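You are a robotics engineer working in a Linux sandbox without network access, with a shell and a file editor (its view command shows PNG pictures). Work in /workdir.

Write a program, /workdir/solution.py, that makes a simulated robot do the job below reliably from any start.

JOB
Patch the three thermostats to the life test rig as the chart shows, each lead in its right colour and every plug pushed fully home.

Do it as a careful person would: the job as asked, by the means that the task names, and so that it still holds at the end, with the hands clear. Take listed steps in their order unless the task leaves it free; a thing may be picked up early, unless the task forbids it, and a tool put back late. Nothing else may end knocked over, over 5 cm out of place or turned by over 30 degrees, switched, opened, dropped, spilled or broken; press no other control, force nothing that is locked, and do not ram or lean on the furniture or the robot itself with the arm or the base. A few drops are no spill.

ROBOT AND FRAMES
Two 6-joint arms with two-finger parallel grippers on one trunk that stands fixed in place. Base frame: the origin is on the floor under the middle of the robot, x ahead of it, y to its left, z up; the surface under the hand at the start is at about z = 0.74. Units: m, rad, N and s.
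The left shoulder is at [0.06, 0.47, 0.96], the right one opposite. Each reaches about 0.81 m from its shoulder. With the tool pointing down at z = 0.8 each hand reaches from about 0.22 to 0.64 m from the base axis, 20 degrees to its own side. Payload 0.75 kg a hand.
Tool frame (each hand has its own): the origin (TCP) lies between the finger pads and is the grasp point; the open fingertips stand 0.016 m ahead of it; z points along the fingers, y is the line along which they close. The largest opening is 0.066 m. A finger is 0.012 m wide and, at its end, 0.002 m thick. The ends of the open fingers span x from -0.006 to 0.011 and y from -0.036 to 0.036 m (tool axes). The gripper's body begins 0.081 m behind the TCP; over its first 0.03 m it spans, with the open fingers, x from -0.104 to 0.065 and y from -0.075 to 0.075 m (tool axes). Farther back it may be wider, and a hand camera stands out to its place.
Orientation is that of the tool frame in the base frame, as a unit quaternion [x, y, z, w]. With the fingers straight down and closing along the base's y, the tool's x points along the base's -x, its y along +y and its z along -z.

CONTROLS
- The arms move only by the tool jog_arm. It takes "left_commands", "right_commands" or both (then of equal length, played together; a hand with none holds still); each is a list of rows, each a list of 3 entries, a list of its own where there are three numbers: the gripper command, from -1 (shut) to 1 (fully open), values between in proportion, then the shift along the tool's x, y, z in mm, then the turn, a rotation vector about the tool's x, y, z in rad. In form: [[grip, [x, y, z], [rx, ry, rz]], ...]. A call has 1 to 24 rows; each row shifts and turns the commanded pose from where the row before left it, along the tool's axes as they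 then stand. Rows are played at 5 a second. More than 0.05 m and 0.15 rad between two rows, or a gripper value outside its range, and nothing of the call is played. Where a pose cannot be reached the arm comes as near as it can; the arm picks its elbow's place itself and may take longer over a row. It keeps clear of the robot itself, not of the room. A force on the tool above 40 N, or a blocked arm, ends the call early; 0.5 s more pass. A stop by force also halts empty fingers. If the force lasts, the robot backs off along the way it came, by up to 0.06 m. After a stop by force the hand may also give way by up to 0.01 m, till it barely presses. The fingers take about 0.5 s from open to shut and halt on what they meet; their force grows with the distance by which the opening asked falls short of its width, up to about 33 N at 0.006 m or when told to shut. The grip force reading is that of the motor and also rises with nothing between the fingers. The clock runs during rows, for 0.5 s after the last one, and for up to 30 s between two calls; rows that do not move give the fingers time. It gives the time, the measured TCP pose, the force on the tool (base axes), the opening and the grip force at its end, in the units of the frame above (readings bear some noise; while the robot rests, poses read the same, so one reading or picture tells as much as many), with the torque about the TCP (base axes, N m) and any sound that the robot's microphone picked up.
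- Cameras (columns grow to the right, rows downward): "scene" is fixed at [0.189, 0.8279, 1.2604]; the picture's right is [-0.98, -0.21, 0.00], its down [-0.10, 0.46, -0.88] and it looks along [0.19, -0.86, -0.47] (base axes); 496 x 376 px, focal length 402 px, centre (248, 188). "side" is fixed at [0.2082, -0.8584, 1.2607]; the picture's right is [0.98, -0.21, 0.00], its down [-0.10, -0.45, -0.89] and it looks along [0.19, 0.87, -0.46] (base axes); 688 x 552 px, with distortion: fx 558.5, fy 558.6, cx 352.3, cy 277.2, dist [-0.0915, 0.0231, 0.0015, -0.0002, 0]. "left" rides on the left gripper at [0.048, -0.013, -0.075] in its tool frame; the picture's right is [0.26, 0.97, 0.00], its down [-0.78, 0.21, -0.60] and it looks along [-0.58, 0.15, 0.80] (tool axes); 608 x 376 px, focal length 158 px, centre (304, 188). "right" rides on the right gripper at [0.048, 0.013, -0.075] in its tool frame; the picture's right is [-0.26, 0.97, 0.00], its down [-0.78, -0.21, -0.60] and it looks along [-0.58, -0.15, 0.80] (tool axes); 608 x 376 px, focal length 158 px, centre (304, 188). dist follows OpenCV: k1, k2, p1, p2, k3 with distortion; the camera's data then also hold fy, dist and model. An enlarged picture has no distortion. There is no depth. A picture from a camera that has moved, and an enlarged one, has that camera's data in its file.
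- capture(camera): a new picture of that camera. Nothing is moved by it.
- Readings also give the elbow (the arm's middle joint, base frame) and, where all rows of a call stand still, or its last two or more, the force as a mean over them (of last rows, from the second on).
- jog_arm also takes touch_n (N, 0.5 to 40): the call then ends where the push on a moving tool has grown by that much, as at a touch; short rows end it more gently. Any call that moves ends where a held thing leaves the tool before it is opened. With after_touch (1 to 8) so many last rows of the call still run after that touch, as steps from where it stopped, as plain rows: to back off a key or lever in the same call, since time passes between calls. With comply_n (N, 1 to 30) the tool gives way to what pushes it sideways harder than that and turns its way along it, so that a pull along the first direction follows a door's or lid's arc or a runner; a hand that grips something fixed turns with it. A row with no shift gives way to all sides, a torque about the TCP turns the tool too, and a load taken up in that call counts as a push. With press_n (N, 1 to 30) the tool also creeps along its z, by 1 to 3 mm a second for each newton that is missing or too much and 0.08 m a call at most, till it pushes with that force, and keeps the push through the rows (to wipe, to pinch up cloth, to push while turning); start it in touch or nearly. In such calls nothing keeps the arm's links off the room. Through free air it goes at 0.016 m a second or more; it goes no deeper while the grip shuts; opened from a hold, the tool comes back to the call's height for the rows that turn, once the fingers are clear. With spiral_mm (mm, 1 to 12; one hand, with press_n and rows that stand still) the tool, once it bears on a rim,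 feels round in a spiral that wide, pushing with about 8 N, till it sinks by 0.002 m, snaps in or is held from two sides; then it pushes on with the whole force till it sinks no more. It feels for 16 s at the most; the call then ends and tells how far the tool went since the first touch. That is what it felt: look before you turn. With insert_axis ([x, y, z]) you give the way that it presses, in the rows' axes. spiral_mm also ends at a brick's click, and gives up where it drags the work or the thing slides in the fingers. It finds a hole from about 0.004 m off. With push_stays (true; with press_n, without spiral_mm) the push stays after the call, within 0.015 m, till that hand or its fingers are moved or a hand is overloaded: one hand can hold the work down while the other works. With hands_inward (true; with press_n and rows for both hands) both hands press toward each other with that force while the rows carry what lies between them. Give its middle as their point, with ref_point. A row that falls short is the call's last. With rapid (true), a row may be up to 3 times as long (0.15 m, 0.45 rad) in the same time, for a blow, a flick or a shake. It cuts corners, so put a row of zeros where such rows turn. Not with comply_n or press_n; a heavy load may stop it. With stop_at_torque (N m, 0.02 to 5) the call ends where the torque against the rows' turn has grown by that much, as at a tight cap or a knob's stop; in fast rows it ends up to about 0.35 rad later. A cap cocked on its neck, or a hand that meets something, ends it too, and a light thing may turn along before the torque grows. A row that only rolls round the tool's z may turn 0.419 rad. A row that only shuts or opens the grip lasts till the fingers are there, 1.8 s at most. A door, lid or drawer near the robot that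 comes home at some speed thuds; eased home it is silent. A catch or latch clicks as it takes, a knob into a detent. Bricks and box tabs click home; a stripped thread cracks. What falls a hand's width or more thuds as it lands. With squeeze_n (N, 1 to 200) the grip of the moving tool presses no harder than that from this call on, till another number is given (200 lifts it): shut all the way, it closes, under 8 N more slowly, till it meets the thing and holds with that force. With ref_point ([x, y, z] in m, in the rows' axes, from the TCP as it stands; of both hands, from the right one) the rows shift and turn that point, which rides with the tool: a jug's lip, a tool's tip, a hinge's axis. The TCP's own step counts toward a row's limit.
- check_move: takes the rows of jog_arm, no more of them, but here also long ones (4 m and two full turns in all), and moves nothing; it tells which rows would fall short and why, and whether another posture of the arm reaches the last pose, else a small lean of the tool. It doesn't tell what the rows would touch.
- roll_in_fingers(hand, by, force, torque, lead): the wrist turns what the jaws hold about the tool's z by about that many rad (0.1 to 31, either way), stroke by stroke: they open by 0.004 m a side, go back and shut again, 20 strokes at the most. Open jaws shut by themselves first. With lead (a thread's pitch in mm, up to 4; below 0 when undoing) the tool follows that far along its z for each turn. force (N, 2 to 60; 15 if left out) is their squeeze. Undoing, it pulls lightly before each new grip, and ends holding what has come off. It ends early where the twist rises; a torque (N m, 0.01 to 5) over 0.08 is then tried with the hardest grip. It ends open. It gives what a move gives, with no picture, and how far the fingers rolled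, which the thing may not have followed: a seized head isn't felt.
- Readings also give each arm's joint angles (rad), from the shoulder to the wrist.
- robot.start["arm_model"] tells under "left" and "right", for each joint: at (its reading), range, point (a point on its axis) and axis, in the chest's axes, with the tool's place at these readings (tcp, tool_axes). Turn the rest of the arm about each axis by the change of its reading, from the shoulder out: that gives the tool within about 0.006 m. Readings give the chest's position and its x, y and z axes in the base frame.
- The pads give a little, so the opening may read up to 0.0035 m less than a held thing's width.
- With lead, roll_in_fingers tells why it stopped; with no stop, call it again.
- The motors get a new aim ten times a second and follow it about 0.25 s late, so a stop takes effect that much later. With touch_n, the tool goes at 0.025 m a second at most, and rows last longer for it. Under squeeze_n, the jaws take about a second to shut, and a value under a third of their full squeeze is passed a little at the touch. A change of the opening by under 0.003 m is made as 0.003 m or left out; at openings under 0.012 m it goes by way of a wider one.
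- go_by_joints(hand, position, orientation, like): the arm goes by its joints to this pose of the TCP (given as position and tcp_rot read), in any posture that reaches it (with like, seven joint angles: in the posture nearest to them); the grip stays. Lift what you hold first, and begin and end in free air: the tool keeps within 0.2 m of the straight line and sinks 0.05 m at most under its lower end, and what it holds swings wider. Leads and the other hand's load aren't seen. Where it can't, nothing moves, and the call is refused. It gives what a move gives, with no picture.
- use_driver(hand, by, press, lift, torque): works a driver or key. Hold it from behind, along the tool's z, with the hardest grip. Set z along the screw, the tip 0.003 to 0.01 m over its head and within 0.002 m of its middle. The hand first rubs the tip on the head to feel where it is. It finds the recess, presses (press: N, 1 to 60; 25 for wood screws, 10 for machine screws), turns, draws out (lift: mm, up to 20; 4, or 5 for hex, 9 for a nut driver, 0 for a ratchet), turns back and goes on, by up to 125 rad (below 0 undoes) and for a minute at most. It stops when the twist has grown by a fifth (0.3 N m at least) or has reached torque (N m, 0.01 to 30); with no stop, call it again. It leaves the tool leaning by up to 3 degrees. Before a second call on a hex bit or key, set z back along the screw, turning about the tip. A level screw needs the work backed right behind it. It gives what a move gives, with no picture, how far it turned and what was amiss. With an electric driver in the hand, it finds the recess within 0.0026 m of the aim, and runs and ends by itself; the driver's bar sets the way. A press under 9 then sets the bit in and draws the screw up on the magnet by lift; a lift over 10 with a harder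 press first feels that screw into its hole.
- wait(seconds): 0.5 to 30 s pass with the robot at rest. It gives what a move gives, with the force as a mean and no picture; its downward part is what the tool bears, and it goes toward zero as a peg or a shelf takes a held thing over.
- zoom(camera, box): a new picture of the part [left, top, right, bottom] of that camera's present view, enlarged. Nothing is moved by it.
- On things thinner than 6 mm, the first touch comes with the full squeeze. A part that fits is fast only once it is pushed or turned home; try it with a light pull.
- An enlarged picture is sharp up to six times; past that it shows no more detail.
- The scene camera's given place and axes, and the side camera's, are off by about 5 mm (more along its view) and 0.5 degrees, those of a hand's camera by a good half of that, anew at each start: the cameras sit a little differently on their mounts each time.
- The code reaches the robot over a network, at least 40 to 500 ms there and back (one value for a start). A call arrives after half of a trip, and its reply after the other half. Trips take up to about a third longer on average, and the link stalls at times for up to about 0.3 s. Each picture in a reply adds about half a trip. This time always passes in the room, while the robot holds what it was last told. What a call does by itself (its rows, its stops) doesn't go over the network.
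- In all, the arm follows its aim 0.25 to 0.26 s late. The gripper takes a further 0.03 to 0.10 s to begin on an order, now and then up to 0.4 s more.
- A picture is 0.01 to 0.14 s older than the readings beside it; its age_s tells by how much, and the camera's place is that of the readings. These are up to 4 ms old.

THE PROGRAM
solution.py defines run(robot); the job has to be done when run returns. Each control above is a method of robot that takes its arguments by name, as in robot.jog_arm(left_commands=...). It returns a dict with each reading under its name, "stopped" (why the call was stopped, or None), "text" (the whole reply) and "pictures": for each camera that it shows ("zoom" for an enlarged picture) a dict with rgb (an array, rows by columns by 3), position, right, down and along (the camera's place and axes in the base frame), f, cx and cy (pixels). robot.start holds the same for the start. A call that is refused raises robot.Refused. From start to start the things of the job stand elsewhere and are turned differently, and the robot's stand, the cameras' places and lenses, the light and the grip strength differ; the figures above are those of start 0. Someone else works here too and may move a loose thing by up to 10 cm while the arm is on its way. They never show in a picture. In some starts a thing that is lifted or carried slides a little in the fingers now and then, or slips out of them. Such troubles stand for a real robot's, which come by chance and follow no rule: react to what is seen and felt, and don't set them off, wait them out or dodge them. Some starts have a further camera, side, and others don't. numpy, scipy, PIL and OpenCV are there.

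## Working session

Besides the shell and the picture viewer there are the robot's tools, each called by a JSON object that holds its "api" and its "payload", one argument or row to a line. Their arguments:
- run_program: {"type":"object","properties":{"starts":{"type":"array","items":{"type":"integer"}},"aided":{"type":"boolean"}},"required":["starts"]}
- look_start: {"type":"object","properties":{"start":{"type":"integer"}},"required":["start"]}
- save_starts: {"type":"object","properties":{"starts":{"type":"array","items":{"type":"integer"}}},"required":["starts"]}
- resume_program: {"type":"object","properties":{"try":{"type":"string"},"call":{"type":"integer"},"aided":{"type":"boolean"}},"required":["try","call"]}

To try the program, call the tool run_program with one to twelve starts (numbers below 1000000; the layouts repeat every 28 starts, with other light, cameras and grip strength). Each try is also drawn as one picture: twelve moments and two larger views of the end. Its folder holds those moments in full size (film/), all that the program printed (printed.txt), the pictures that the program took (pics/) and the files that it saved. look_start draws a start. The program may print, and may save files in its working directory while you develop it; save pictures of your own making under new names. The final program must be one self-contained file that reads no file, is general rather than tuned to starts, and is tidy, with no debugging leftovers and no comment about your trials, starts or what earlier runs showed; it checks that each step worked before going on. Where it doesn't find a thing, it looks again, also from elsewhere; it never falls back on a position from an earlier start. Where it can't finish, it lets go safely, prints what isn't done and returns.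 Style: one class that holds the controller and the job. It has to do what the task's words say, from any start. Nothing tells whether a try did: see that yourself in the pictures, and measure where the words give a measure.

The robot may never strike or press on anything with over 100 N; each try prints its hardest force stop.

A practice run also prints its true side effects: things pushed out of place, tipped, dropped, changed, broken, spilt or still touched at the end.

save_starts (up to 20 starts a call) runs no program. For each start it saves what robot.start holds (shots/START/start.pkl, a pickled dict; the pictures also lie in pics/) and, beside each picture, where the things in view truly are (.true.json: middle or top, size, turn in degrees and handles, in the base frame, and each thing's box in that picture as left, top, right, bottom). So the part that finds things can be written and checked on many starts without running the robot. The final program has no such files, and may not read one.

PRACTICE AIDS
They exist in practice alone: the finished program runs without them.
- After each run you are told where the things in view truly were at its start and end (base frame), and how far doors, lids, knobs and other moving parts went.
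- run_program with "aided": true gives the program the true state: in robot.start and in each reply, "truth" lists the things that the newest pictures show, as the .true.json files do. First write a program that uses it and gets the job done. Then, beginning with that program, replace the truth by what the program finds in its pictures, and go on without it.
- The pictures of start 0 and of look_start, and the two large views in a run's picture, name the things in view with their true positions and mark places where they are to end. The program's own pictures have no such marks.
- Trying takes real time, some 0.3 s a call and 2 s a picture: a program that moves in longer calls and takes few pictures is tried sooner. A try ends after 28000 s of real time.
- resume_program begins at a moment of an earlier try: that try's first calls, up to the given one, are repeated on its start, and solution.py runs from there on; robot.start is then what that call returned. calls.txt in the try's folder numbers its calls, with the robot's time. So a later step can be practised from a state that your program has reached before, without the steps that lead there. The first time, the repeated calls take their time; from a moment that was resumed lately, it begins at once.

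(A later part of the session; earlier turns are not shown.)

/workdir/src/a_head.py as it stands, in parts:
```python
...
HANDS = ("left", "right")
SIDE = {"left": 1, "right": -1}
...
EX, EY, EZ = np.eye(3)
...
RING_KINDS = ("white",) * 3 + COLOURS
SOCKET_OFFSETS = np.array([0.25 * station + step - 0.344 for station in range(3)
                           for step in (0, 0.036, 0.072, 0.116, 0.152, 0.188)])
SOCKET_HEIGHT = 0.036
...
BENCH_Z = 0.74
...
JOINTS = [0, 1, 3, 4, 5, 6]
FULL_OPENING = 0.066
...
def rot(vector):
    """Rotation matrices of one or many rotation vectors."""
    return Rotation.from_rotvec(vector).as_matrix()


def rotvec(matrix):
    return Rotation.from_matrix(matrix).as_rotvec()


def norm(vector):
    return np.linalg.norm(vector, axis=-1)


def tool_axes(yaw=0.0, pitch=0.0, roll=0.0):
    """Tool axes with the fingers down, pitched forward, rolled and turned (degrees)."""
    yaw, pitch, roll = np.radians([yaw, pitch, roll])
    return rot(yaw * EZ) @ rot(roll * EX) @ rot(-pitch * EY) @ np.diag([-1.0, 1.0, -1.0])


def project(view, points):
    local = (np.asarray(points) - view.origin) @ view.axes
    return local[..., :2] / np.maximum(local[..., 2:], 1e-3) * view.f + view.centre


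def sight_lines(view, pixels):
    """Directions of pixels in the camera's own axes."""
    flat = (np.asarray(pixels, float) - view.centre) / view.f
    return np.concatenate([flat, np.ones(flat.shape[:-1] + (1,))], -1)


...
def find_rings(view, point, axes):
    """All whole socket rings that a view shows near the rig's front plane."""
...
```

View /workdir/tmp/a.png

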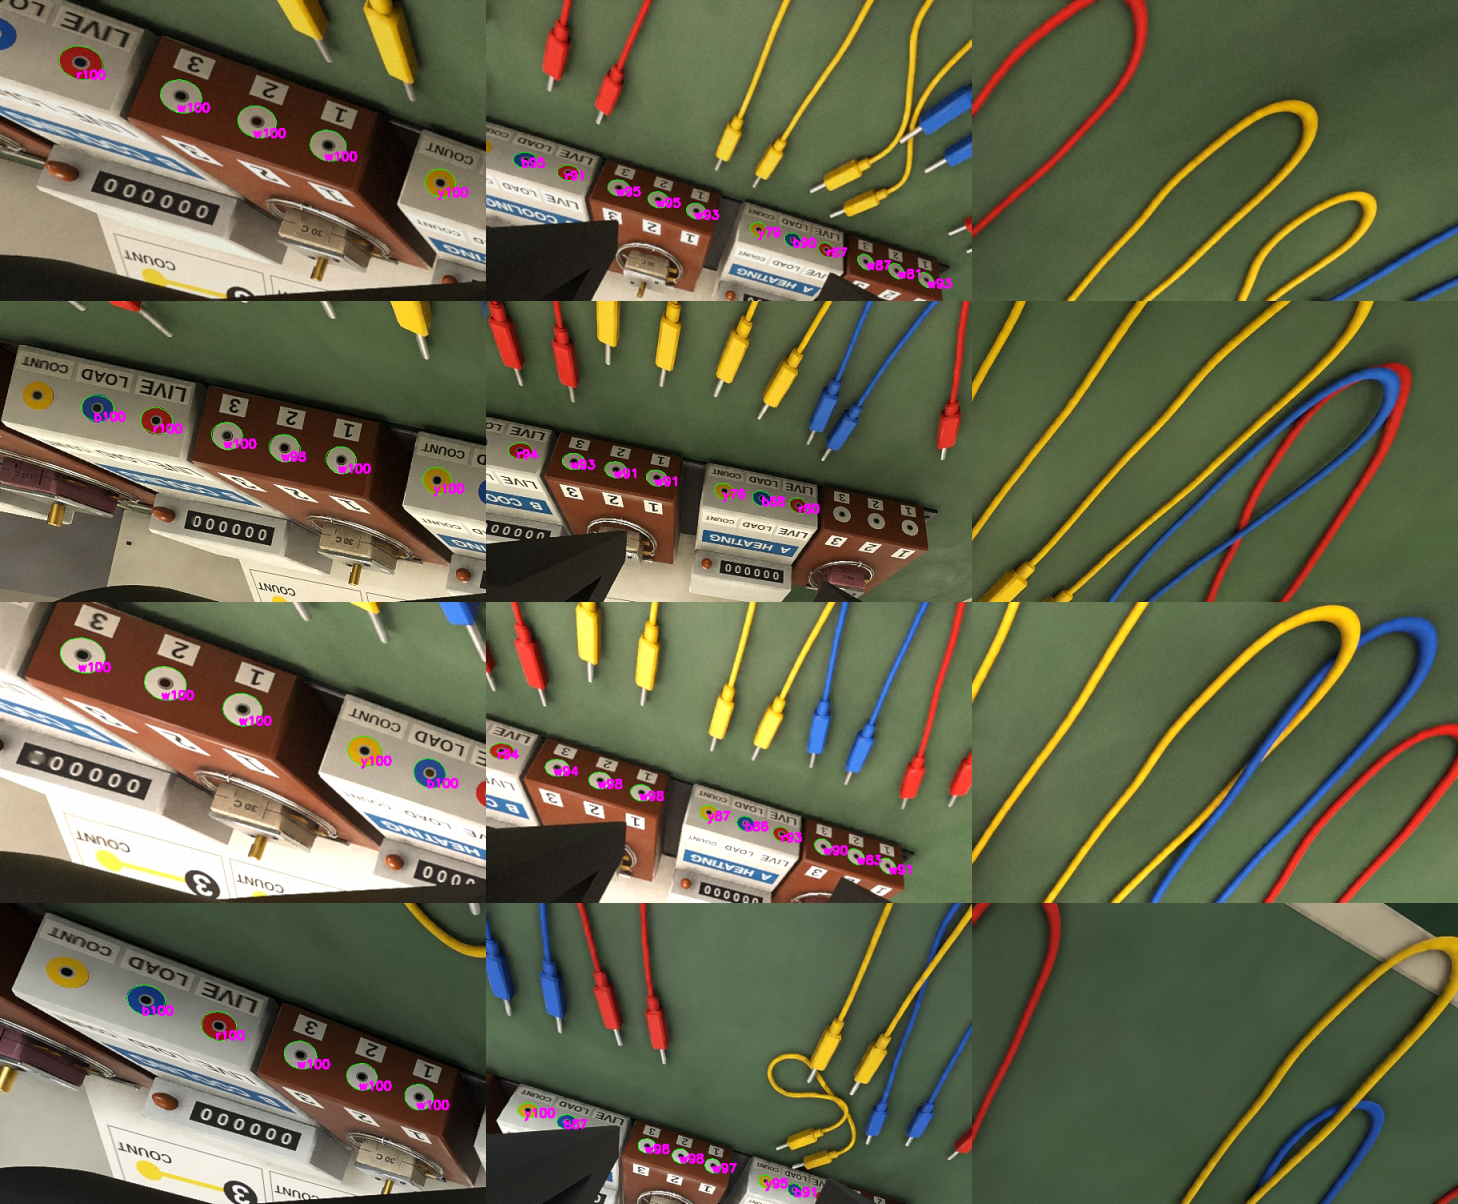

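```bash
cd /workdir; cat > src/b_core.py <<'E'


class Trouble(Exception):
    """A step did not work out."""


class Patcher:
    """Arm control, self-calibration and the patching job."""

    # Half width of each joint's friction band (rad).
    PLAY = np.array([0.0055, 0.0100, 0.0075, 0.0035, 0.0027, 0.0050])
    # Expected size of an arm's errors: joint offsets, sag, camera shift, camera turn.
    ERROR_SPREAD = np.r_[0.03, 0.015, 0.025, 0.07, 0.035, 0.06, 1e-6, [0.08] * 5, [0.003] * 3, [0.005] * 3]
    RIG_GUESS = np.array([0.54, 0.0, BENCH_Z + SOCKET_HEIGHT, 0.0])
    RIG_SPREAD = np.array([0.2, 0.2, 0.002, 0.05])

    def __init__(self, robot):
        self.robot = robot
        self.reading = robot.start
        self.arms = {hand: self.describe_arm(hand) for hand in HANDS}
        self.rig = self.RIG_GUESS.copy()
        self.ring_sightings = []

    # ------------------------------------------------------------------ arm model

    def describe_arm(self, hand):
        start = self.robot.start
        model, picture = start["arm_model"][hand], start["pictures"][hand]
        tcp = np.array(start[hand + "_position"])
        tool = rot(rotvec(np.array(model["tool_axes"]).T))
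        joint_axes = np.array(model["axis"])[JOINTS]
        camera = rot(rotvec(np.array([picture[key] for key in ("right", "down", "along")]).T))
        zero = np.array(model["at"])[JOINTS]
        return Record(
            hand=hand, zero=zero, limits=np.array(model["range"])[JOINTS], tcp=tcp, tool=tool,
            joint_axes=joint_axes / norm(joint_axes)[:, None],
            joint_points=np.array(model["point"])[JOINTS] + tcp - model["tcp"],
            mount=(picture["position"] - tcp) @ tool, mount_axes=tool.T @ camera, picture=picture,
            errors=np.zeros(len(self.ERROR_SPREAD)), q=zero.copy(), lead=np.zeros(6),
            play=self.PLAY.copy(), grip=1.0)

    @staticmethod
    def chain(arm, q):
        """Tool pose, joint axes and joint points for one or many sets of joint angles."""
        turn, shift = np.eye(3), np.zeros(q.shape[:-1] + (3,))
        axes, points = [], []
        for j, (axis, point) in enumerate(zip(arm.joint_axes, arm.joint_points)):
            points.append(turn @ point + shift)
            turn = turn @ rot((q[..., j, None] - arm.zero[j]) * axis)
            shift = points[-1] - turn @ point
            axes.append(turn @ axis)
        return turn @ arm.tcp + shift, turn @ arm.tool, np.stack(axes, -2), np.stack(points, -2)

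    def true_chain(self, arm, q, errors=None):
        """Like chain, with the joints' offsets and their sag under the hand's weight."""
        errors = arm.errors if errors is None else errors
        tcp, tool, axes, points = self.chain(arm, q)
        weight_at = (tcp - 0.09 * tool[..., 2])[..., None, :]
        load = (np.cross(weight_at - points, -EZ) * axes).sum(-1)
        return self.chain(arm, q + errors[:6] + errors[6:12] * load)

    def camera_pose(self, arm, q, errors=None):
        errors = arm.errors if errors is None else errors
        tcp, tool = self.true_chain(arm, q, errors)[:2]
        return tcp + tool @ (arm.mount + errors[12:15]), tool @ arm.mount_axes @ rot(errors[15:])

    def solve(self, arm, tcp, tool, q, true=True):
        """Joint angles near q for a tool pose, or None."""
        q = np.array(q, float)
        for _ in range(40):
            at, turned, axes, points = (self.true_chain if true else self.chain)(arm, q)
            miss = np.r_[tcp - at, 0.2 * rotvec(tool @ turned.T)]
            if norm(miss) < 2e-5:
                break
            slope = np.vstack([np.cross(axes, at - points).T, 0.2 * axes.T])
            step = np.linalg.solve(slope.T @ slope + 2e-5 * np.eye(6), slope.T @ miss)
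            q = np.clip(q + step * min(1, 0.35 / np.abs(step).max()), *arm.limits.T)
        return q if norm(miss) < 0.001 else None

    def joints_at(self, arm, tcp, tool, rough):
        """Joint angles that go with a pose reading, finer than the joints' own readings."""
        q = self.solve(arm, tcp, tool, rough, true=False)
        return rough if q is None or np.abs(q - rough).max() > 0.05 else q

    def pose(self, arm):
        return self.true_chain(arm, arm.q)[:2]

    # ------------------------------------------------------------------ motion

    def jog(self, arm, rows, aim=None, **options):
        """Play rows, and keep track of how far each joint's command leads the joint."""
        before = arm.q
        self.reading = reading = self.robot.jog_arm(**{arm.hand + "_commands": rows}, **options)
        arm.q = self.joints_at(arm, np.array(reading[arm.hand + "_position"]),
                               Rotation.from_quat(reading[arm.hand + "_tcp_rot"]).as_matrix(),
                               np.array(reading[arm.hand + "_joint angles"])[JOINTS])
        aim = before + arm.lead if aim is None else aim
        arm.lead = aim - arm.q
        return reading

    def rows_through(self, arm, aims, step):
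        """Rows that lead the commanded pose in straight lines through these joint angles."""
        rows = []
        at, turned = self.chain(arm, arm.q + arm.lead)[:2]
        for aim in aims:
            tcp, tool = self.chain(arm, aim)[:2]
            turn = rotvec(turned.T @ tool)
            count = int(max(norm(tcp - at) / step, norm(turn) / 0.12)) + 1
            for k in range(count):
                shift = (tcp - at) @ turned @ rot(turn * k / count) / count
                rows.append([arm.grip, (1000 * shift).tolist(), (turn / count).tolist()])
            at, turned = tcp, tool
        return rows

    def move(self, arm, *poses, step=0.03, **options):
        """Go through true tool poses in free air, allowing for the joints' friction."""
        aims = [arm.q]
        for tcp, tool in poses:
            aims.append(self.solve(arm, tcp, tool, aims[-1]))
            if aims[-1] is None:
                raise Trouble(f"the {arm.hand} arm cannot reach {np.round(tcp, 3)}")
        travel = aims[-1] - aims[-2]
        share = np.clip(np.abs(travel) / 0.0012 - 0.4, 0, 1)
        aims[-1] = aims[-1] + share * 0.9 * np.sign(travel) * arm.play + (1 - share) * arm.lead
        before = arm.q
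        rows = self.rows_through(arm, aims[1:], step)
        for first in range(0, len(rows), 24):
            reading = self.jog(arm, rows[first:first + 24], aims[-1], **options)
            if reading["stopped"]:
                break
        moved = np.abs(arm.q - before) > 0.004
        arm.lead = np.where(moved & (share > 0.99), np.sign(travel) * arm.play,
                            np.clip(arm.lead, -arm.play, arm.play))
        return reading

    def settle(self, arm, tcp, tool, tolerance=0.001, tries=5):
        """Repeat small moves till the tool is within tolerance of the pose."""
        for _ in range(tries):
            if norm(self.pose(arm)[0] - tcp) < tolerance:
                break
            self.move(arm, (tcp, tool))
        return norm(self.pose(arm)[0] - tcp)

    def set_opening(self, arm, opening, rows=2):
        arm.grip = 2 * opening / FULL_OPENING - 1
        reading = self.jog(arm, [[arm.grip, [0, 0, 0], [0, 0, 0]]] * rows)
        return reading[arm.hand + "_opening"]

    # ------------------------------------------------------------------ pictures

    def aim_view(self, view):
        view.origin, view.axes = self.camera_pose(view.arm, view.q)
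        return view

    def blind_view(self, arm, q=None):
        """The geometry of the hand camera's whole picture, without taking it."""
        picture = arm.picture
        return self.aim_view(Record(arm=arm, q=arm.q if q is None else q, f=picture["f"], image=picture["rgb"],
                                    centre=np.array([picture["cx"], picture["cy"]]) - 0.5))

    def look(self, arm, points, margin=4):
        """An enlarged picture from the hand camera that takes in these points."""
        whole = self.blind_view(arm)
        size = np.array(whole.image.shape[1::-1])
        pixels = np.clip(project(whole, points), 0, size)
        low, high = pixels.min(0) - margin, pixels.max(0) + margin
        half = size / 2 * np.clip(((high - low) / size).max(), 1 / 6.3, 1)
        middle = np.clip((low + high) / 2, half, size - half)
        box = np.round(np.r_[middle - half, middle + half]).astype(int).tolist()
        picture = self.robot.zoom(camera=arm.hand, box=box)["pictures"]["zoom"]
        tool = rot(rotvec(np.array([picture[key] for key in ("right", "down", "along")]).T)) @ arm.mount_axes.T
        arm.q = self.joints_at(arm, picture["position"] - tool @ arm.mount, tool, arm.q)
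        return self.aim_view(Record(
            arm=arm, q=arm.q, f=picture["f"], centre=np.array([picture["cx"], picture["cy"]]) - 0.5,
            image=cv2.GaussianBlur(picture["rgb"].astype(np.float32), (0, 0), 0.8)))

    # ------------------------------------------------------------------ the rig

    def rig_axes(self):
        return rot(self.rig[3] * EZ)

    def sockets(self, rig=None):
        rig = self.rig if rig is None else rig
        return rig[:3] - SOCKET_OFFSETS[:, None] * rot(rig[3] * EZ)[:, 1]

    def note_ring(self, view, index, ring):
        line = sight_lines(view, project(view, ring.centre))
        self.ring_sightings.append(Record(hand=view.arm.hand, q=view.q, index=index, line=line / norm(line)))

    def calibrate(self, scales=(0.001,)):
        """Fit the rig's place and both arms' errors to all sightings of sockets."""
        count = len(self.ERROR_SPREAD)
        spread = np.r_[self.RIG_SPREAD, self.ERROR_SPREAD, self.ERROR_SPREAD]
        guess = np.r_[self.RIG_GUESS, np.zeros(2 * count)]
        groups = []
        for k, hand in enumerate(HANDS):
            seen = [s for s in self.ring_sightings if s.hand == hand]
            if seen:
                postures, which = np.unique([s.q for s in seen], axis=0, return_inverse=True)
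                groups.append((self.arms[hand], slice(4 + k * count, 4 + (k + 1) * count), postures,
                               which.ravel(), [s.index for s in seen], np.array([s.line for s in seen])))

        def misses(x):
            values, parts = guess + x * spread, []
            for arm, part, postures, which, indices, lines in groups:
                origins, axes = self.camera_pose(arm, postures, values[part])
                local = np.einsum("ni,nij->nj", self.sockets(values[:4])[indices] - origins[which], axes[which])
                parts.append(local - lines * norm(local)[:, None])
            return np.vstack(parts)

        def residuals(x, scale):
            miss = misses(x)
            return np.r_[(miss / (1 + (norm(miss)[:, None] / scale) ** 2) ** 0.4).ravel() / 0.0004, x]

        x = (np.r_[self.rig, self.arms["left"].errors, self.arms["right"].errors] - guess) / spread
        for scale in scales:
            x = least_squares(residuals, x, args=(scale,), max_nfev=12).x
        values = guess + x * spread
        self.rig = values[:4]
        self.arms["left"].errors, self.arms["right"].errors = values[4:].reshape(2, count)
        return np.median(norm(misses(x)))

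    def name_rings(self, views, gate, coloured_only=False):
        """Match the rings in these views with the rig's sockets."""
        self.ring_sightings = []
        for view in views:
            self.aim_view(view)
            for ring in find_rings(view, self.rig[:3], self.rig_axes()):
                if coloured_only and (ring.kind == "white" or abs(ring.centre[1] - view.origin[1]) > 0.19):
                    continue
                distances = norm(self.sockets() - ring.centre)
                distances[np.array(RING_KINDS * 3) != ring.kind] = np.inf
                if distances.min() < gate:
                    self.note_ring(view, distances.argmin(), ring)

    def park(self, arm):
        tcp, tool = self.pose(arm)
        self.move(arm, (np.r_[min(tcp[0], 0.42), tcp[1], max(tcp[2], 0.90)], tool),
                  (np.array([0.36, 0.38 * SIDE[arm.hand], 0.96]), tool_axes()), step=0.045)

    def survey_rig(self):
        """Look at the sockets from several postures, to find the rig and calibrate both arms."""
        views = []
        self.park(self.arms["right"])
        for hand, arm in self.arms.items():
            side = SIDE[hand]
            for x, y, z, yaw, pitch, roll in ((0.42, 0.30, 0.90, 0, 30, 0), (0.42, 0.14, 0.90, 15, 35, 0),
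                                              (0.41, 0.00, 0.88, -15, 35, 0), (0.42, 0.02, 0.83, 0, 20, 25),
                                              (0.42, 0.14, 0.81, 30, 15, 0), (0.42, 0.20, 0.81, -30, 15, 0),
                                              (0.42, 0.30, 0.81, 0, 15, 0)):
                self.move(arm, (np.array([x, side * y, z]), tool_axes(side * yaw, pitch, -side * roll)), step=0.04)
                self.set_opening(arm, FULL_OPENING, rows=1)
                origin = self.blind_view(arm).origin
                ahead = origin[1] + side * np.tan(np.radians(yaw)) * (self.rig[0] - origin[0])
                for middle in (-0.12, 0.12) if pitch > 25 else (0,):
                    views.append(self.look(arm, [[self.rig[0], ahead + middle + dy, self.rig[2] + dz]
                                                 for dy in (-0.13, 0.13) for dz in (-0.04, 0.04)]))
            self.park(arm)
        self.name_rings(views, 0.12, coloured_only=True)
        self.calibrate((0.03, 0.005))
        for gate in (0.012, 0.005):
            self.name_rings(views, gate)
            miss = self.calibrate((0.004, 0.001))
        return miss
E
cat > src/x1.py <<'E'

import pickle,time
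np.set_printoptions(precision=2,suppress=True,linewidth=200,floatmode='fixed')
def force(P,arm): return np.array(P.reading.get(arm.hand+'_mean force',P.reading[arm.hand+'_ft_force']))
def run(robot):
    P=Patcher(robot); t0=time.time()
    print('miss',P.survey_rig()*1e3,len(P.ring_sightings),sorted({int(s.index) for s in P.ring_sightings}),P.rig*1e3,time.time()-t0)
    for a in P.arms.values(): print(np.degrees(a.errors[:12]),a.errors[12:]*1e3)
    pickle.dump((P.arms,P.rig,P.ring_sightings),open('state.pkl','wb'))
    arm=P.arms['left']; rng=np.random.default_rng(0)
    for i in range(8):
        p=np.array([.44,.25,.82])+rng.normal(0,[.02,.05,.01])*(1 if i%2==0 else 0); R=tool_axes(0,20)
        if i%2: p=P.pose(arm)[0]+rng.normal(0,.002,3)
        s=''
        for k in range(5):
            P.move(arm,(p,R)); s+=str((P.pose(arm)[0]-p)*1e3)
        print(s,np.degrees(rotvec(P.pose(arm)[1]@R.T)))
E
cat src/a_head.py src/b_core.py src/x1.py > solution.py
```

```text
(no output)
```

{"api": "run_program", "payload": {
  "starts": [0,8]
}}

```text
start 0: the program ran to its end; ended at 83 s after 91 calls; force stops 0; side effects: none; picture: runs/007_start0/film.png
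truly, at the start (base frame, m): red test lead middle [0.367, 0.401, 0.743]; red test plug middle [0.465, 0.383, 0.746], turned -111.0 degrees; red test plug middle [0.452, 0.348, 0.746], turned -111.0 degrees; blue test lead middle [0.304, 0.297, 0.743]; blue test plug middle [0.402, 0.276, 0.746], turned -113.0 degrees; blue test plug middle [0.387, 0.241, 0.746], turned -113.0 degrees; yellow test lead middle [0.381, 0.224, 0.743]; yellow test plug middle [0.478, 0.238, 0.746], turned -123.0 degrees; yellow test plug middle [0.457, 0.206, 0.746], turned -123.0 degrees; red test lead middle [0.358, 0.03, 0.743]; red test plug middle [0.456, 0.009, 0.746], turned -113.0 degrees; red test plug middle [0.441, -0.026, 0.746], turned -113.0 degrees; blue test lead middle [0.306, -0.079, 0.743]; blue test plug middle [0.406, -0.068, 0.746], turned -95.0 degrees; blue test plug middle [0.403, -0.106, 0.746], turned -95.0 degrees; yellow test lead middle [0.368, 0.139, 0.743]
truly, at the end (base frame, m): red test lead middle [0.367, 0.401, 0.743]; red test plug middle [0.465, 0.383, 0.746], turned -111.0 degrees; red test plug middle [0.452, 0.348, 0.746], turned -111.0 degrees; blue test lead middle [0.304, 0.297, 0.743]; blue test plug middle [0.402, 0.276, 0.746], turned -113.0 degrees; blue test plug middle [0.387, 0.241, 0.746], turned -113.0 degrees; yellow test lead middle [0.381, 0.224, 0.743]; yellow test plug middle [0.478, 0.238, 0.746], turned -123.0 degrees; yellow test plug middle [0.457, 0.206, 0.746], turned -123.0 degrees; red test lead middle [0.358, 0.03, 0.743]; red test plug middle [0.456, 0.009, 0.746], turned -113.0 degrees; red test plug middle [0.441, -0.026, 0.746], turned -113.0 degrees; blue test lead middle [0.306, -0.079, 0.743]; blue test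 plug middle [0.406, -0.068, 0.746], turned -95.0 degrees; blue test plug middle [0.403, -0.106, 0.746], turned -95.0 degrees; yellow test lead middle [0.368, 0.139, 0.743]
miss 0.0882050957875741 101 [0, 1, 2, 3, 4, 5, 6, 7, 8, 9, 10, 11, 12, 13, 14, 15, 16, 17] [521.97   3.25 776.50   4.50] 41.74872303009033
[-0.35 -0.06  0.09  0.54 -1.19  1.29  0.00 -0.32 -0.35  1.03  1.96 -0.00] [-0.92  2.31 -0.08 -0.34  2.80  1.54]
[ 0.38  0.21 -0.42  0.24 -2.10  1.46 -0.00 -0.53  0.44  2.90  1.69 -0.00] [-0.38 -2.92 -1.10 -4.53 -0.71  0.16]
[1.27 0.88 1.48][ 1.27 -1.00 -0.46][-1.33 -0.21 -1.56][ 0.90 -0.17  0.67][0.98 0.91 0.84] [ 0.00 -0.09  0.30]
[-0.39 -1.36  1.45][0.55 0.37 0.65][0.55 0.86 0.64][-0.15  0.74 -1.39][ 0.51 -0.87 -1.07] [ 0.03 -0.21  0.19]
[-0.81 -1.55  0.58][0.39 0.19 0.92][-0.01  0.96  0.07][-0.12 -0.16  0.03][-0.68 -2.64 -0.88] [-0.44 -0.14 -0.25]
[0.52 1.05 1.47][ 0.14 -0.55 -0.11][ 0.33 -0.65 -0.22][ 0.12  0.34 -0.45][-0.18 -0.06 -0.93] [-0.07 -0.01  0.28]
[-0.96 -0.21  0.42][0.79 0.66 0.80][-0.17 -0.82  0.21][ 0.22 -0.93  0.12][ 0.19  0.15 -0.11] [ 0.25 -0.03 -0.31]
[ 0.71 -1.17  0.92][-0.14 -0.13 -0.56][-1.70  1.90 -1.05][ 0.31 -0.46  0.11][-0.22 -2.42 -0.04] [-0.68  0.19  0.46]
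[ 0.80  0.37 -0.28][ 0.42  0.27 -0.58][-1.54  0.18 -0.46][0.54 0.49 0.16][0.25 0.69 0.84] [-0.13  0.05  0.74]
[ 0.22 -0.72  0.11][ 0.65 -0.80 -0.06][-0.15  0.89 -0.40][ 1.06 -0.29  0.44][ 1.15 -0.29  0.95] [-0.32 -0.21 -0.11]

start 8: the program ran to its end; ended at 91 s after 91 calls; force stops 0; side effects: none; picture: runs/007_start8/film.png
truly, at the start (base frame, m): red test lead middle [0.351, 0.362, 0.743]; red test plug middle [0.443, 0.403, 0.746], turned -77.0 degrees; red test plug middle [0.452, 0.366, 0.746], turned -77.0 degrees; blue test lead middle [0.371, 0.253, 0.743]; blue test plug middle [0.455, 0.31, 0.746], turned -67.0 degrees; blue test plug middle [0.469, 0.275, 0.746], turned -66.0 degrees; yellow test lead middle [0.326, 0.2, 0.744]; yellow test plug middle [0.422, 0.231, 0.746], turned -81.0 degrees; yellow test plug middle [0.425, 0.193, 0.746], turned -84.0 degrees; red test lead middle [0.361, 0.029, 0.743]; red test plug middle [0.458, 0.067, 0.746], turned -73.0 degrees; red test plug middle [0.456, 0.029, 0.746], turned -74.0 degrees; blue test lead middle [0.364, -0.027, 0.743]; blue test plug middle [0.462, -0.012, 0.746], turned -91.0 degrees; blue test plug middle [0.463, -0.05, 0.746], turned -93.0 degrees; yellow test lead middle [0.469, 0.219, 0.744]
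truly, at the end (base frame, m): red test lead middle [0.351, 0.362, 0.743]; red test plug middle [0.443, 0.403, 0.746], turned -77.0 degrees; red test plug middle [0.452, 0.366, 0.746], turned -77.0 degrees; blue test lead middle [0.371, 0.253, 0.743]; blue test plug middle [0.455, 0.31, 0.746], turned -67.0 degrees; blue test plug middle [0.469, 0.275, 0.746], turned -66.0 degrees; yellow test lead middle [0.326, 0.2, 0.744]; yellow test plug middle [0.422, 0.231, 0.746], turned -81.0 degrees; yellow test plug middle [0.425, 0.193, 0.746], turned -84.0 degrees; red test lead middle [0.361, 0.029, 0.743]; red test plug middle [0.458, 0.067, 0.746], turned -73.0 degrees; red test plug middle [0.456, 0.029, 0.746], turned -74.0 degrees; blue test lead middle [0.364, -0.027, 0.743]; blue test plug middle [0.462, -0.012, 0.746], turned -91.0 degrees; blue test plug middle [0.463, -0.05, 0.746], turned -93.0 degrees; yellow test lead middle [0.469, 0.219, 0.744]
miss 0.10820104747638314 101 [0, 1, 2, 3, 4, 5, 6, 7, 8, 9, 10, 11, 12, 13, 14, 15, 16, 17] [564.36  48.63 777.45   0.87] 44.820984840393066
[-0.93  0.11 -0.28  2.49  1.23  1.77  0.00  0.05 -0.41 -1.00 -1.59 -0.00] [ 0.10  1.93 -2.24  0.80  1.15  0.26]
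[ 0.19  0.11 -0.55 -0.56  0.91  0.43  0.00 -0.20  0.46  1.05  1.55 -0.00] [ 1.70  0.56  1.79 -1.75  4.08  3.10]
[ 0.91  1.39 -2.43][ 1.04  0.94 -1.84][-0.54 -1.13  0.99][ 0.58 -0.08  0.96][-0.66  0.79  0.17] [0.10 0.02 0.43]
[-1.98 -1.42  0.42][ 0.54  0.15 -0.19][ 0.12 -0.03  0.03][0.28 0.99 0.02][0.72 0.61 0.22] [-0.09 -0.01  0.05]
[-0.36 -0.16 -0.17][-0.25 -0.60  0.05][-0.45  1.82 -0.23][1.59 1.64 1.84][ 0.10  1.71 -0.15] [ 0.09 -0.14 -0.22]
[-0.57  0.02 -0.15][-0.49 -1.23 -0.06][-1.01  0.84 -0.46][-0.09 -1.12 -0.36][ 0.27  0.22 -0.27] [ 0.18 -0.14  0.03]
[ 1.73 -2.54 -0.56][ 0.25  0.39 -0.38][0.20 0.43 0.63][ 0.95 -0.52  0.92][0.41 0.08 0.81] [ 0.06 -0.17  0.18]
[-1.86 -1.12  0.00][ 0.20 -0.02  0.10][0.55 0.96 0.10][1.31 0.55 0.38][-0.33  0.73 -0.49] [ 0.15  0.19 -0.51]
[1.85 0.51 0.54][ 0.76  1.31 -0.85][-1.58 -0.61 -0.91][-1.30  0.00  0.18][ 1.20 -0.32  2.05] [-0.10 -0.36  0.55]
[-1.70 -0.67 -0.27][ 1.51 -0.92  0.70][1.13 1.18 0.30][-1.29 -0.04 -0.80][-0.33 -0.39 -0.80] [ 0.08 -0.12  0.10]
```

```bash
cd /workdir; cat > src/x2.py <<'E'

import pickle,time
np.set_printoptions(precision=1,suppress=True,linewidth=250,floatmode='fixed')
def run(robot):
    P=Patcher(robot); arm=P.arms['left']
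    P.move(arm,(np.array([.47,.2,.83]),tool_axes(0,20)))
    sg=np.array([1,1,-1,1,1,1.])
    def step(d,still=0):
        aim=arm.q+arm.lead+d; P.jog(arm,P.rows_through(arm,[aim],.03)+[[1,[0,0,0],[0,0,0]]]*still,aim)
    step(sg*.03); q0=arm.q.copy(); c=0; Q=[]
    for d in [0,1,1,1,1,2,2,0]+[-2]*14+[0,-5,-5,0]+[4]*7+[0,-20,0,20,0,-12,0,12,0]:
        step(sg*d/1000); c+=d; Q.append(np.r_[c,(arm.q-q0)*sg*1e3])
    Q=np.array(Q).T; print(Q[0].round().astype(int))
    for j in range(6): print(j,Q[0]-Q[j+1])
E
cat src/a_head.py src/b_core.py src/x2.py > solution.py
```

```text
(no output)
```

{"api": "run_program", "payload": {
  "starts": [0,8]
}}

```text
start 0: the program ran to its end; ended at 38 s after 44 calls; force stops 0; side effects: none; picture: runs/008_start0/film.png
truly, at the start (base frame, m): red test lead middle [0.367, 0.401, 0.743]; red test plug middle [0.465, 0.383, 0.746], turned -111.0 degrees; red test plug middle [0.452, 0.348, 0.746], turned -111.0 degrees; blue test lead middle [0.304, 0.297, 0.743]; blue test plug middle [0.402, 0.276, 0.746], turned -113.0 degrees; blue test plug middle [0.387, 0.241, 0.746], turned -113.0 degrees; yellow test lead middle [0.381, 0.224, 0.743]; yellow test plug middle [0.478, 0.238, 0.746], turned -123.0 degrees; yellow test plug middle [0.457, 0.206, 0.746], turned -123.0 degrees; red test lead middle [0.358, 0.03, 0.743]; red test plug middle [0.456, 0.009, 0.746], turned -113.0 degrees; red test plug middle [0.441, -0.026, 0.746], turned -113.0 degrees; blue test lead middle [0.306, -0.079, 0.743]; blue test plug middle [0.406, -0.068, 0.746], turned -95.0 degrees; blue test plug middle [0.403, -0.106, 0.746], turned -95.0 degrees; yellow test lead middle [0.368, 0.139, 0.743]
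truly, at the end (base frame, m): red test lead middle [0.367, 0.401, 0.743]; red test plug middle [0.465, 0.383, 0.746], turned -111.0 degrees; red test plug middle [0.452, 0.348, 0.746], turned -111.0 degrees; blue test lead middle [0.304, 0.297, 0.743]; blue test plug middle [0.402, 0.276, 0.746], turned -113.0 degrees; blue test plug middle [0.387, 0.241, 0.746], turned -113.0 degrees; yellow test lead middle [0.381, 0.224, 0.743]; yellow test plug middle [0.478, 0.238, 0.746], turned -123.0 degrees; yellow test plug middle [0.457, 0.206, 0.746], turned -123.0 degrees; red test lead middle [0.358, 0.03, 0.743]; red test plug middle [0.456, 0.009, 0.746], turned -113.0 degrees; red test plug middle [0.441, -0.026, 0.746], turned -113.0 degrees; blue test lead middle [0.306, -0.079, 0.743]; blue test plug middle [0.406, -0.068, 0.746], turned -95.0 degrees; blue test plug middle [0.403, -0.106, 0.746], turned -95.0 degrees; yellow test lead middle [0.368, 0.139, 0.743]
[  0   1   2   3   4   6   8   8   6   4   2   0  -2  -4  -6  -8 -10 -12 -14 -16 -18 -20 -20 -25 -30 -30 -26 -22 -18 -14 -10  -6  -2  -2 -22 -22  -2  -2 -14 -14  -2  -2]
0 [ -0.5  -0.0   0.9   0.8   1.7  -0.6  -2.0  -2.5  -4.9  -6.9  -8.4 -10.3 -11.1 -13.9 -12.9 -12.7 -12.5 -11.9 -12.1 -13.4 -10.7 -11.0 -10.8 -14.3 -14.6 -14.4 -10.4  -6.0  -4.7  -1.2  -2.7   0.4   0.3  -1.1 -13.6 -13.6  -1.5  -2.7 -14.7 -14.4  -2.1
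  -3.9]
1 [ -0.5  -2.5  -1.4  -3.7  -4.0  -2.3  -3.6  -3.5  -5.8  -7.6  -9.7 -11.6 -13.5 -15.4 -17.7 -18.9 -21.3 -22.9 -25.9 -27.8 -27.5 -28.1 -27.7 -29.6 -28.5 -28.3 -23.7 -20.0 -16.1 -12.0  -8.5  -4.3  -6.0  -6.0 -25.7 -25.1  -6.0  -6.2 -18.9 -18.7  -5.7
  -7.0]
2 [ -0.9  -3.7  -2.2  -8.4 -10.7  -7.4  -8.4  -7.6 -10.2 -12.3 -15.3 -17.1 -18.9 -21.4 -23.7 -23.7 -26.8 -27.2 -24.2 -24.1 -19.4 -20.8 -20.5 -23.2 -22.0 -21.0 -17.3 -14.4  -9.9  -6.7  -9.1  -8.8 -10.9 -10.3 -28.0 -26.4  -7.0  -7.8 -20.4 -20.5 -12.6
 -12.3]
3 [-0.0  2.7  2.3 -0.1 -1.8  4.2  4.8  7.6  5.5  3.5 -1.0 -3.3 -6.1  6.6  2.6  0.4 -0.7 -3.0 -0.0 -1.4 -1.9 -0.3 -0.4  7.6  3.0  3.3  0.1  1.2 10.3  8.5 12.0  2.9  4.4  7.4  0.3  3.2  9.0  9.1  3.4  3.2 10.9 12.0]
4 [ -0.5  -2.0   0.8  -7.4  -9.7  -6.1  -5.7  -4.1  -6.4  -8.7  -9.6 -11.2 -12.4 -11.0 -11.1 -11.4 -15.2 -15.4 -10.6 -10.4  -4.5  -7.1  -7.2 -10.8  -9.6  -8.7  -6.4  -4.3 -10.4  -5.9  -5.9  -6.2  -7.1  -5.7 -17.0 -14.8  -2.9  -3.7 -13.9 -14.1 -12.1
 -10.9]
5 [ -0.4  -0.7  -1.1  -5.4  -4.0  -9.4  -9.7 -12.4 -14.7 -16.6 -14.4 -14.1 -10.5 -13.7 -15.6 -15.6 -15.8 -15.3 -12.4 -14.6 -16.6 -19.2 -18.9 -19.6 -25.1 -25.4 -15.8  -9.1 -20.3 -16.6 -14.7 -11.4  -5.0  -8.7 -17.5 -20.0 -13.0 -14.1 -24.8 -24.3 -15.1
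 -18.0]

start 8: the program ran to its end; ended at 41 s after 44 calls; force stops 0; side effects: none; picture: runs/008_start8/film.png
truly, at the start (base frame, m): red test lead middle [0.351, 0.362, 0.743]; red test plug middle [0.443, 0.403, 0.746], turned -77.0 degrees; red test plug middle [0.452, 0.366, 0.746], turned -77.0 degrees; blue test lead middle [0.371, 0.253, 0.743]; blue test plug middle [0.455, 0.31, 0.746], turned -67.0 degrees; blue test plug middle [0.469, 0.275, 0.746], turned -66.0 degrees; yellow test lead middle [0.326, 0.2, 0.744]; yellow test plug middle [0.422, 0.231, 0.746], turned -81.0 degrees; yellow test plug middle [0.425, 0.193, 0.746], turned -84.0 degrees; red test lead middle [0.361, 0.029, 0.743]; red test plug middle [0.458, 0.067, 0.746], turned -73.0 degrees; red test plug middle [0.456, 0.029, 0.746], turned -74.0 degrees; blue test lead middle [0.364, -0.027, 0.743]; blue test plug middle [0.462, -0.012, 0.746], turned -91.0 degrees; blue test plug middle [0.463, -0.05, 0.746], turned -93.0 degrees; yellow test lead middle [0.469, 0.219, 0.744]
truly, at the end (base frame, m): red test lead middle [0.351, 0.362, 0.743]; red test plug middle [0.443, 0.403, 0.746], turned -77.0 degrees; red test plug middle [0.452, 0.366, 0.746], turned -77.0 degrees; blue test lead middle [0.371, 0.253, 0.743]; blue test plug middle [0.455, 0.31, 0.746], turned -67.0 degrees; blue test plug middle [0.469, 0.275, 0.746], turned -66.0 degrees; yellow test lead middle [0.326, 0.2, 0.744]; yellow test plug middle [0.422, 0.231, 0.746], turned -81.0 degrees; yellow test plug middle [0.425, 0.193, 0.746], turned -84.0 degrees; red test lead middle [0.361, 0.029, 0.743]; red test plug middle [0.458, 0.067, 0.746], turned -73.0 degrees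; red test plug middle [0.456, 0.029, 0.746], turned -74.0 degrees; blue test lead middle [0.364, -0.027, 0.743]; blue test plug middle [0.462, -0.012, 0.746], turned -91.0 degrees; blue test plug middle [0.463, -0.05, 0.746], turned -93.0 degrees; yellow test lead middle [0.469, 0.219, 0.744]
[  0   1   2   3   4   6   8   8   6   4   2   0  -2  -4  -6  -8 -10 -12 -14 -16 -18 -20 -20 -25 -30 -30 -26 -22 -18 -14 -10  -6  -2  -2 -22 -22  -2  -2 -14 -14  -2  -2]
0 [  0.2   0.4   0.5   1.2  -0.1  -0.2  -0.8  -0.8  -3.0  -5.2  -7.2  -9.3 -11.2 -11.9 -12.7 -12.4 -10.2 -12.8 -13.5 -12.2 -12.7 -12.5 -12.3 -11.3 -12.5 -12.3  -8.9  -4.2   0.0   0.8   0.6   0.3   0.7   0.7 -12.1 -11.0  -2.6  -2.3 -14.6 -12.4  -0.7
  -0.9]
1 [ -0.7  -0.0  -1.9  -1.2  -6.6  -6.7  -5.3  -5.7  -7.9 -10.0 -12.4 -13.3 -15.5 -16.5 -19.4 -21.0 -22.6 -24.7 -25.8 -27.7 -29.5 -31.5 -31.1 -34.6 -32.0 -32.1 -28.0 -22.7 -19.2 -15.1 -11.7  -8.5  -9.2  -9.4 -29.7 -29.3 -10.5  -9.9 -22.5 -22.8 -10.8
 -11.1]
2 [ -4.0  -3.4  -4.5  -2.3  -8.3 -10.5  -9.3 -10.0 -12.3 -14.6 -17.3 -16.3 -18.6 -17.4 -19.2 -18.6 -19.4 -14.8 -15.1 -17.5 -18.1 -21.0 -20.5 -24.8 -20.8 -21.7 -17.0 -10.7  -8.1  -5.4 -10.6  -7.8  -8.0  -8.7 -22.7 -22.0 -12.5 -11.5 -21.5 -22.0  -9.9
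 -10.4]
3 [-1.6 -0.3  0.6  2.8  5.6  5.3  7.9  7.8  5.8  3.8  1.7  0.7 -2.0 -3.9 -0.1 -2.5 -5.6  7.6  3.4  2.2 -0.1  2.6  2.3 -2.3  2.7  3.9 12.4  6.1  4.3  3.6  0.8  5.6  8.0  7.8 -6.5 -6.7  4.8  3.9  2.5  1.5  1.4  1.7]
4 [ -6.5  -5.4  -7.1  -1.5  -6.6  -8.6  -7.4  -7.7  -9.9 -12.0 -14.3 -11.6  -2.5  -1.9  -4.4  -6.4  -6.4   0.2   1.1  -2.0  -2.4  -6.0  -5.7 -12.0  -6.6  -8.6  -4.3  -3.4   0.9  -0.2  -4.8  -1.9  -2.5  -3.0  -6.6  -6.0 -10.4  -5.8  -3.4  -2.8  -3.7
  -4.2]
5 [ -1.6   0.4  -1.2  -0.1  -5.8  -5.6  -6.5  -6.4  -8.5 -10.6 -12.5 -14.1  -8.8  -8.0 -11.0 -10.6  -6.0 -14.9 -12.6 -11.5 -10.2  -9.0  -6.5  -9.6 -17.5 -15.7 -13.6  -9.3  -7.0  -4.1  -7.7  -6.4  -6.4  -6.1  -7.5  -6.3  -6.1  -7.8 -17.5 -12.7  -0.9
  -3.3]
```

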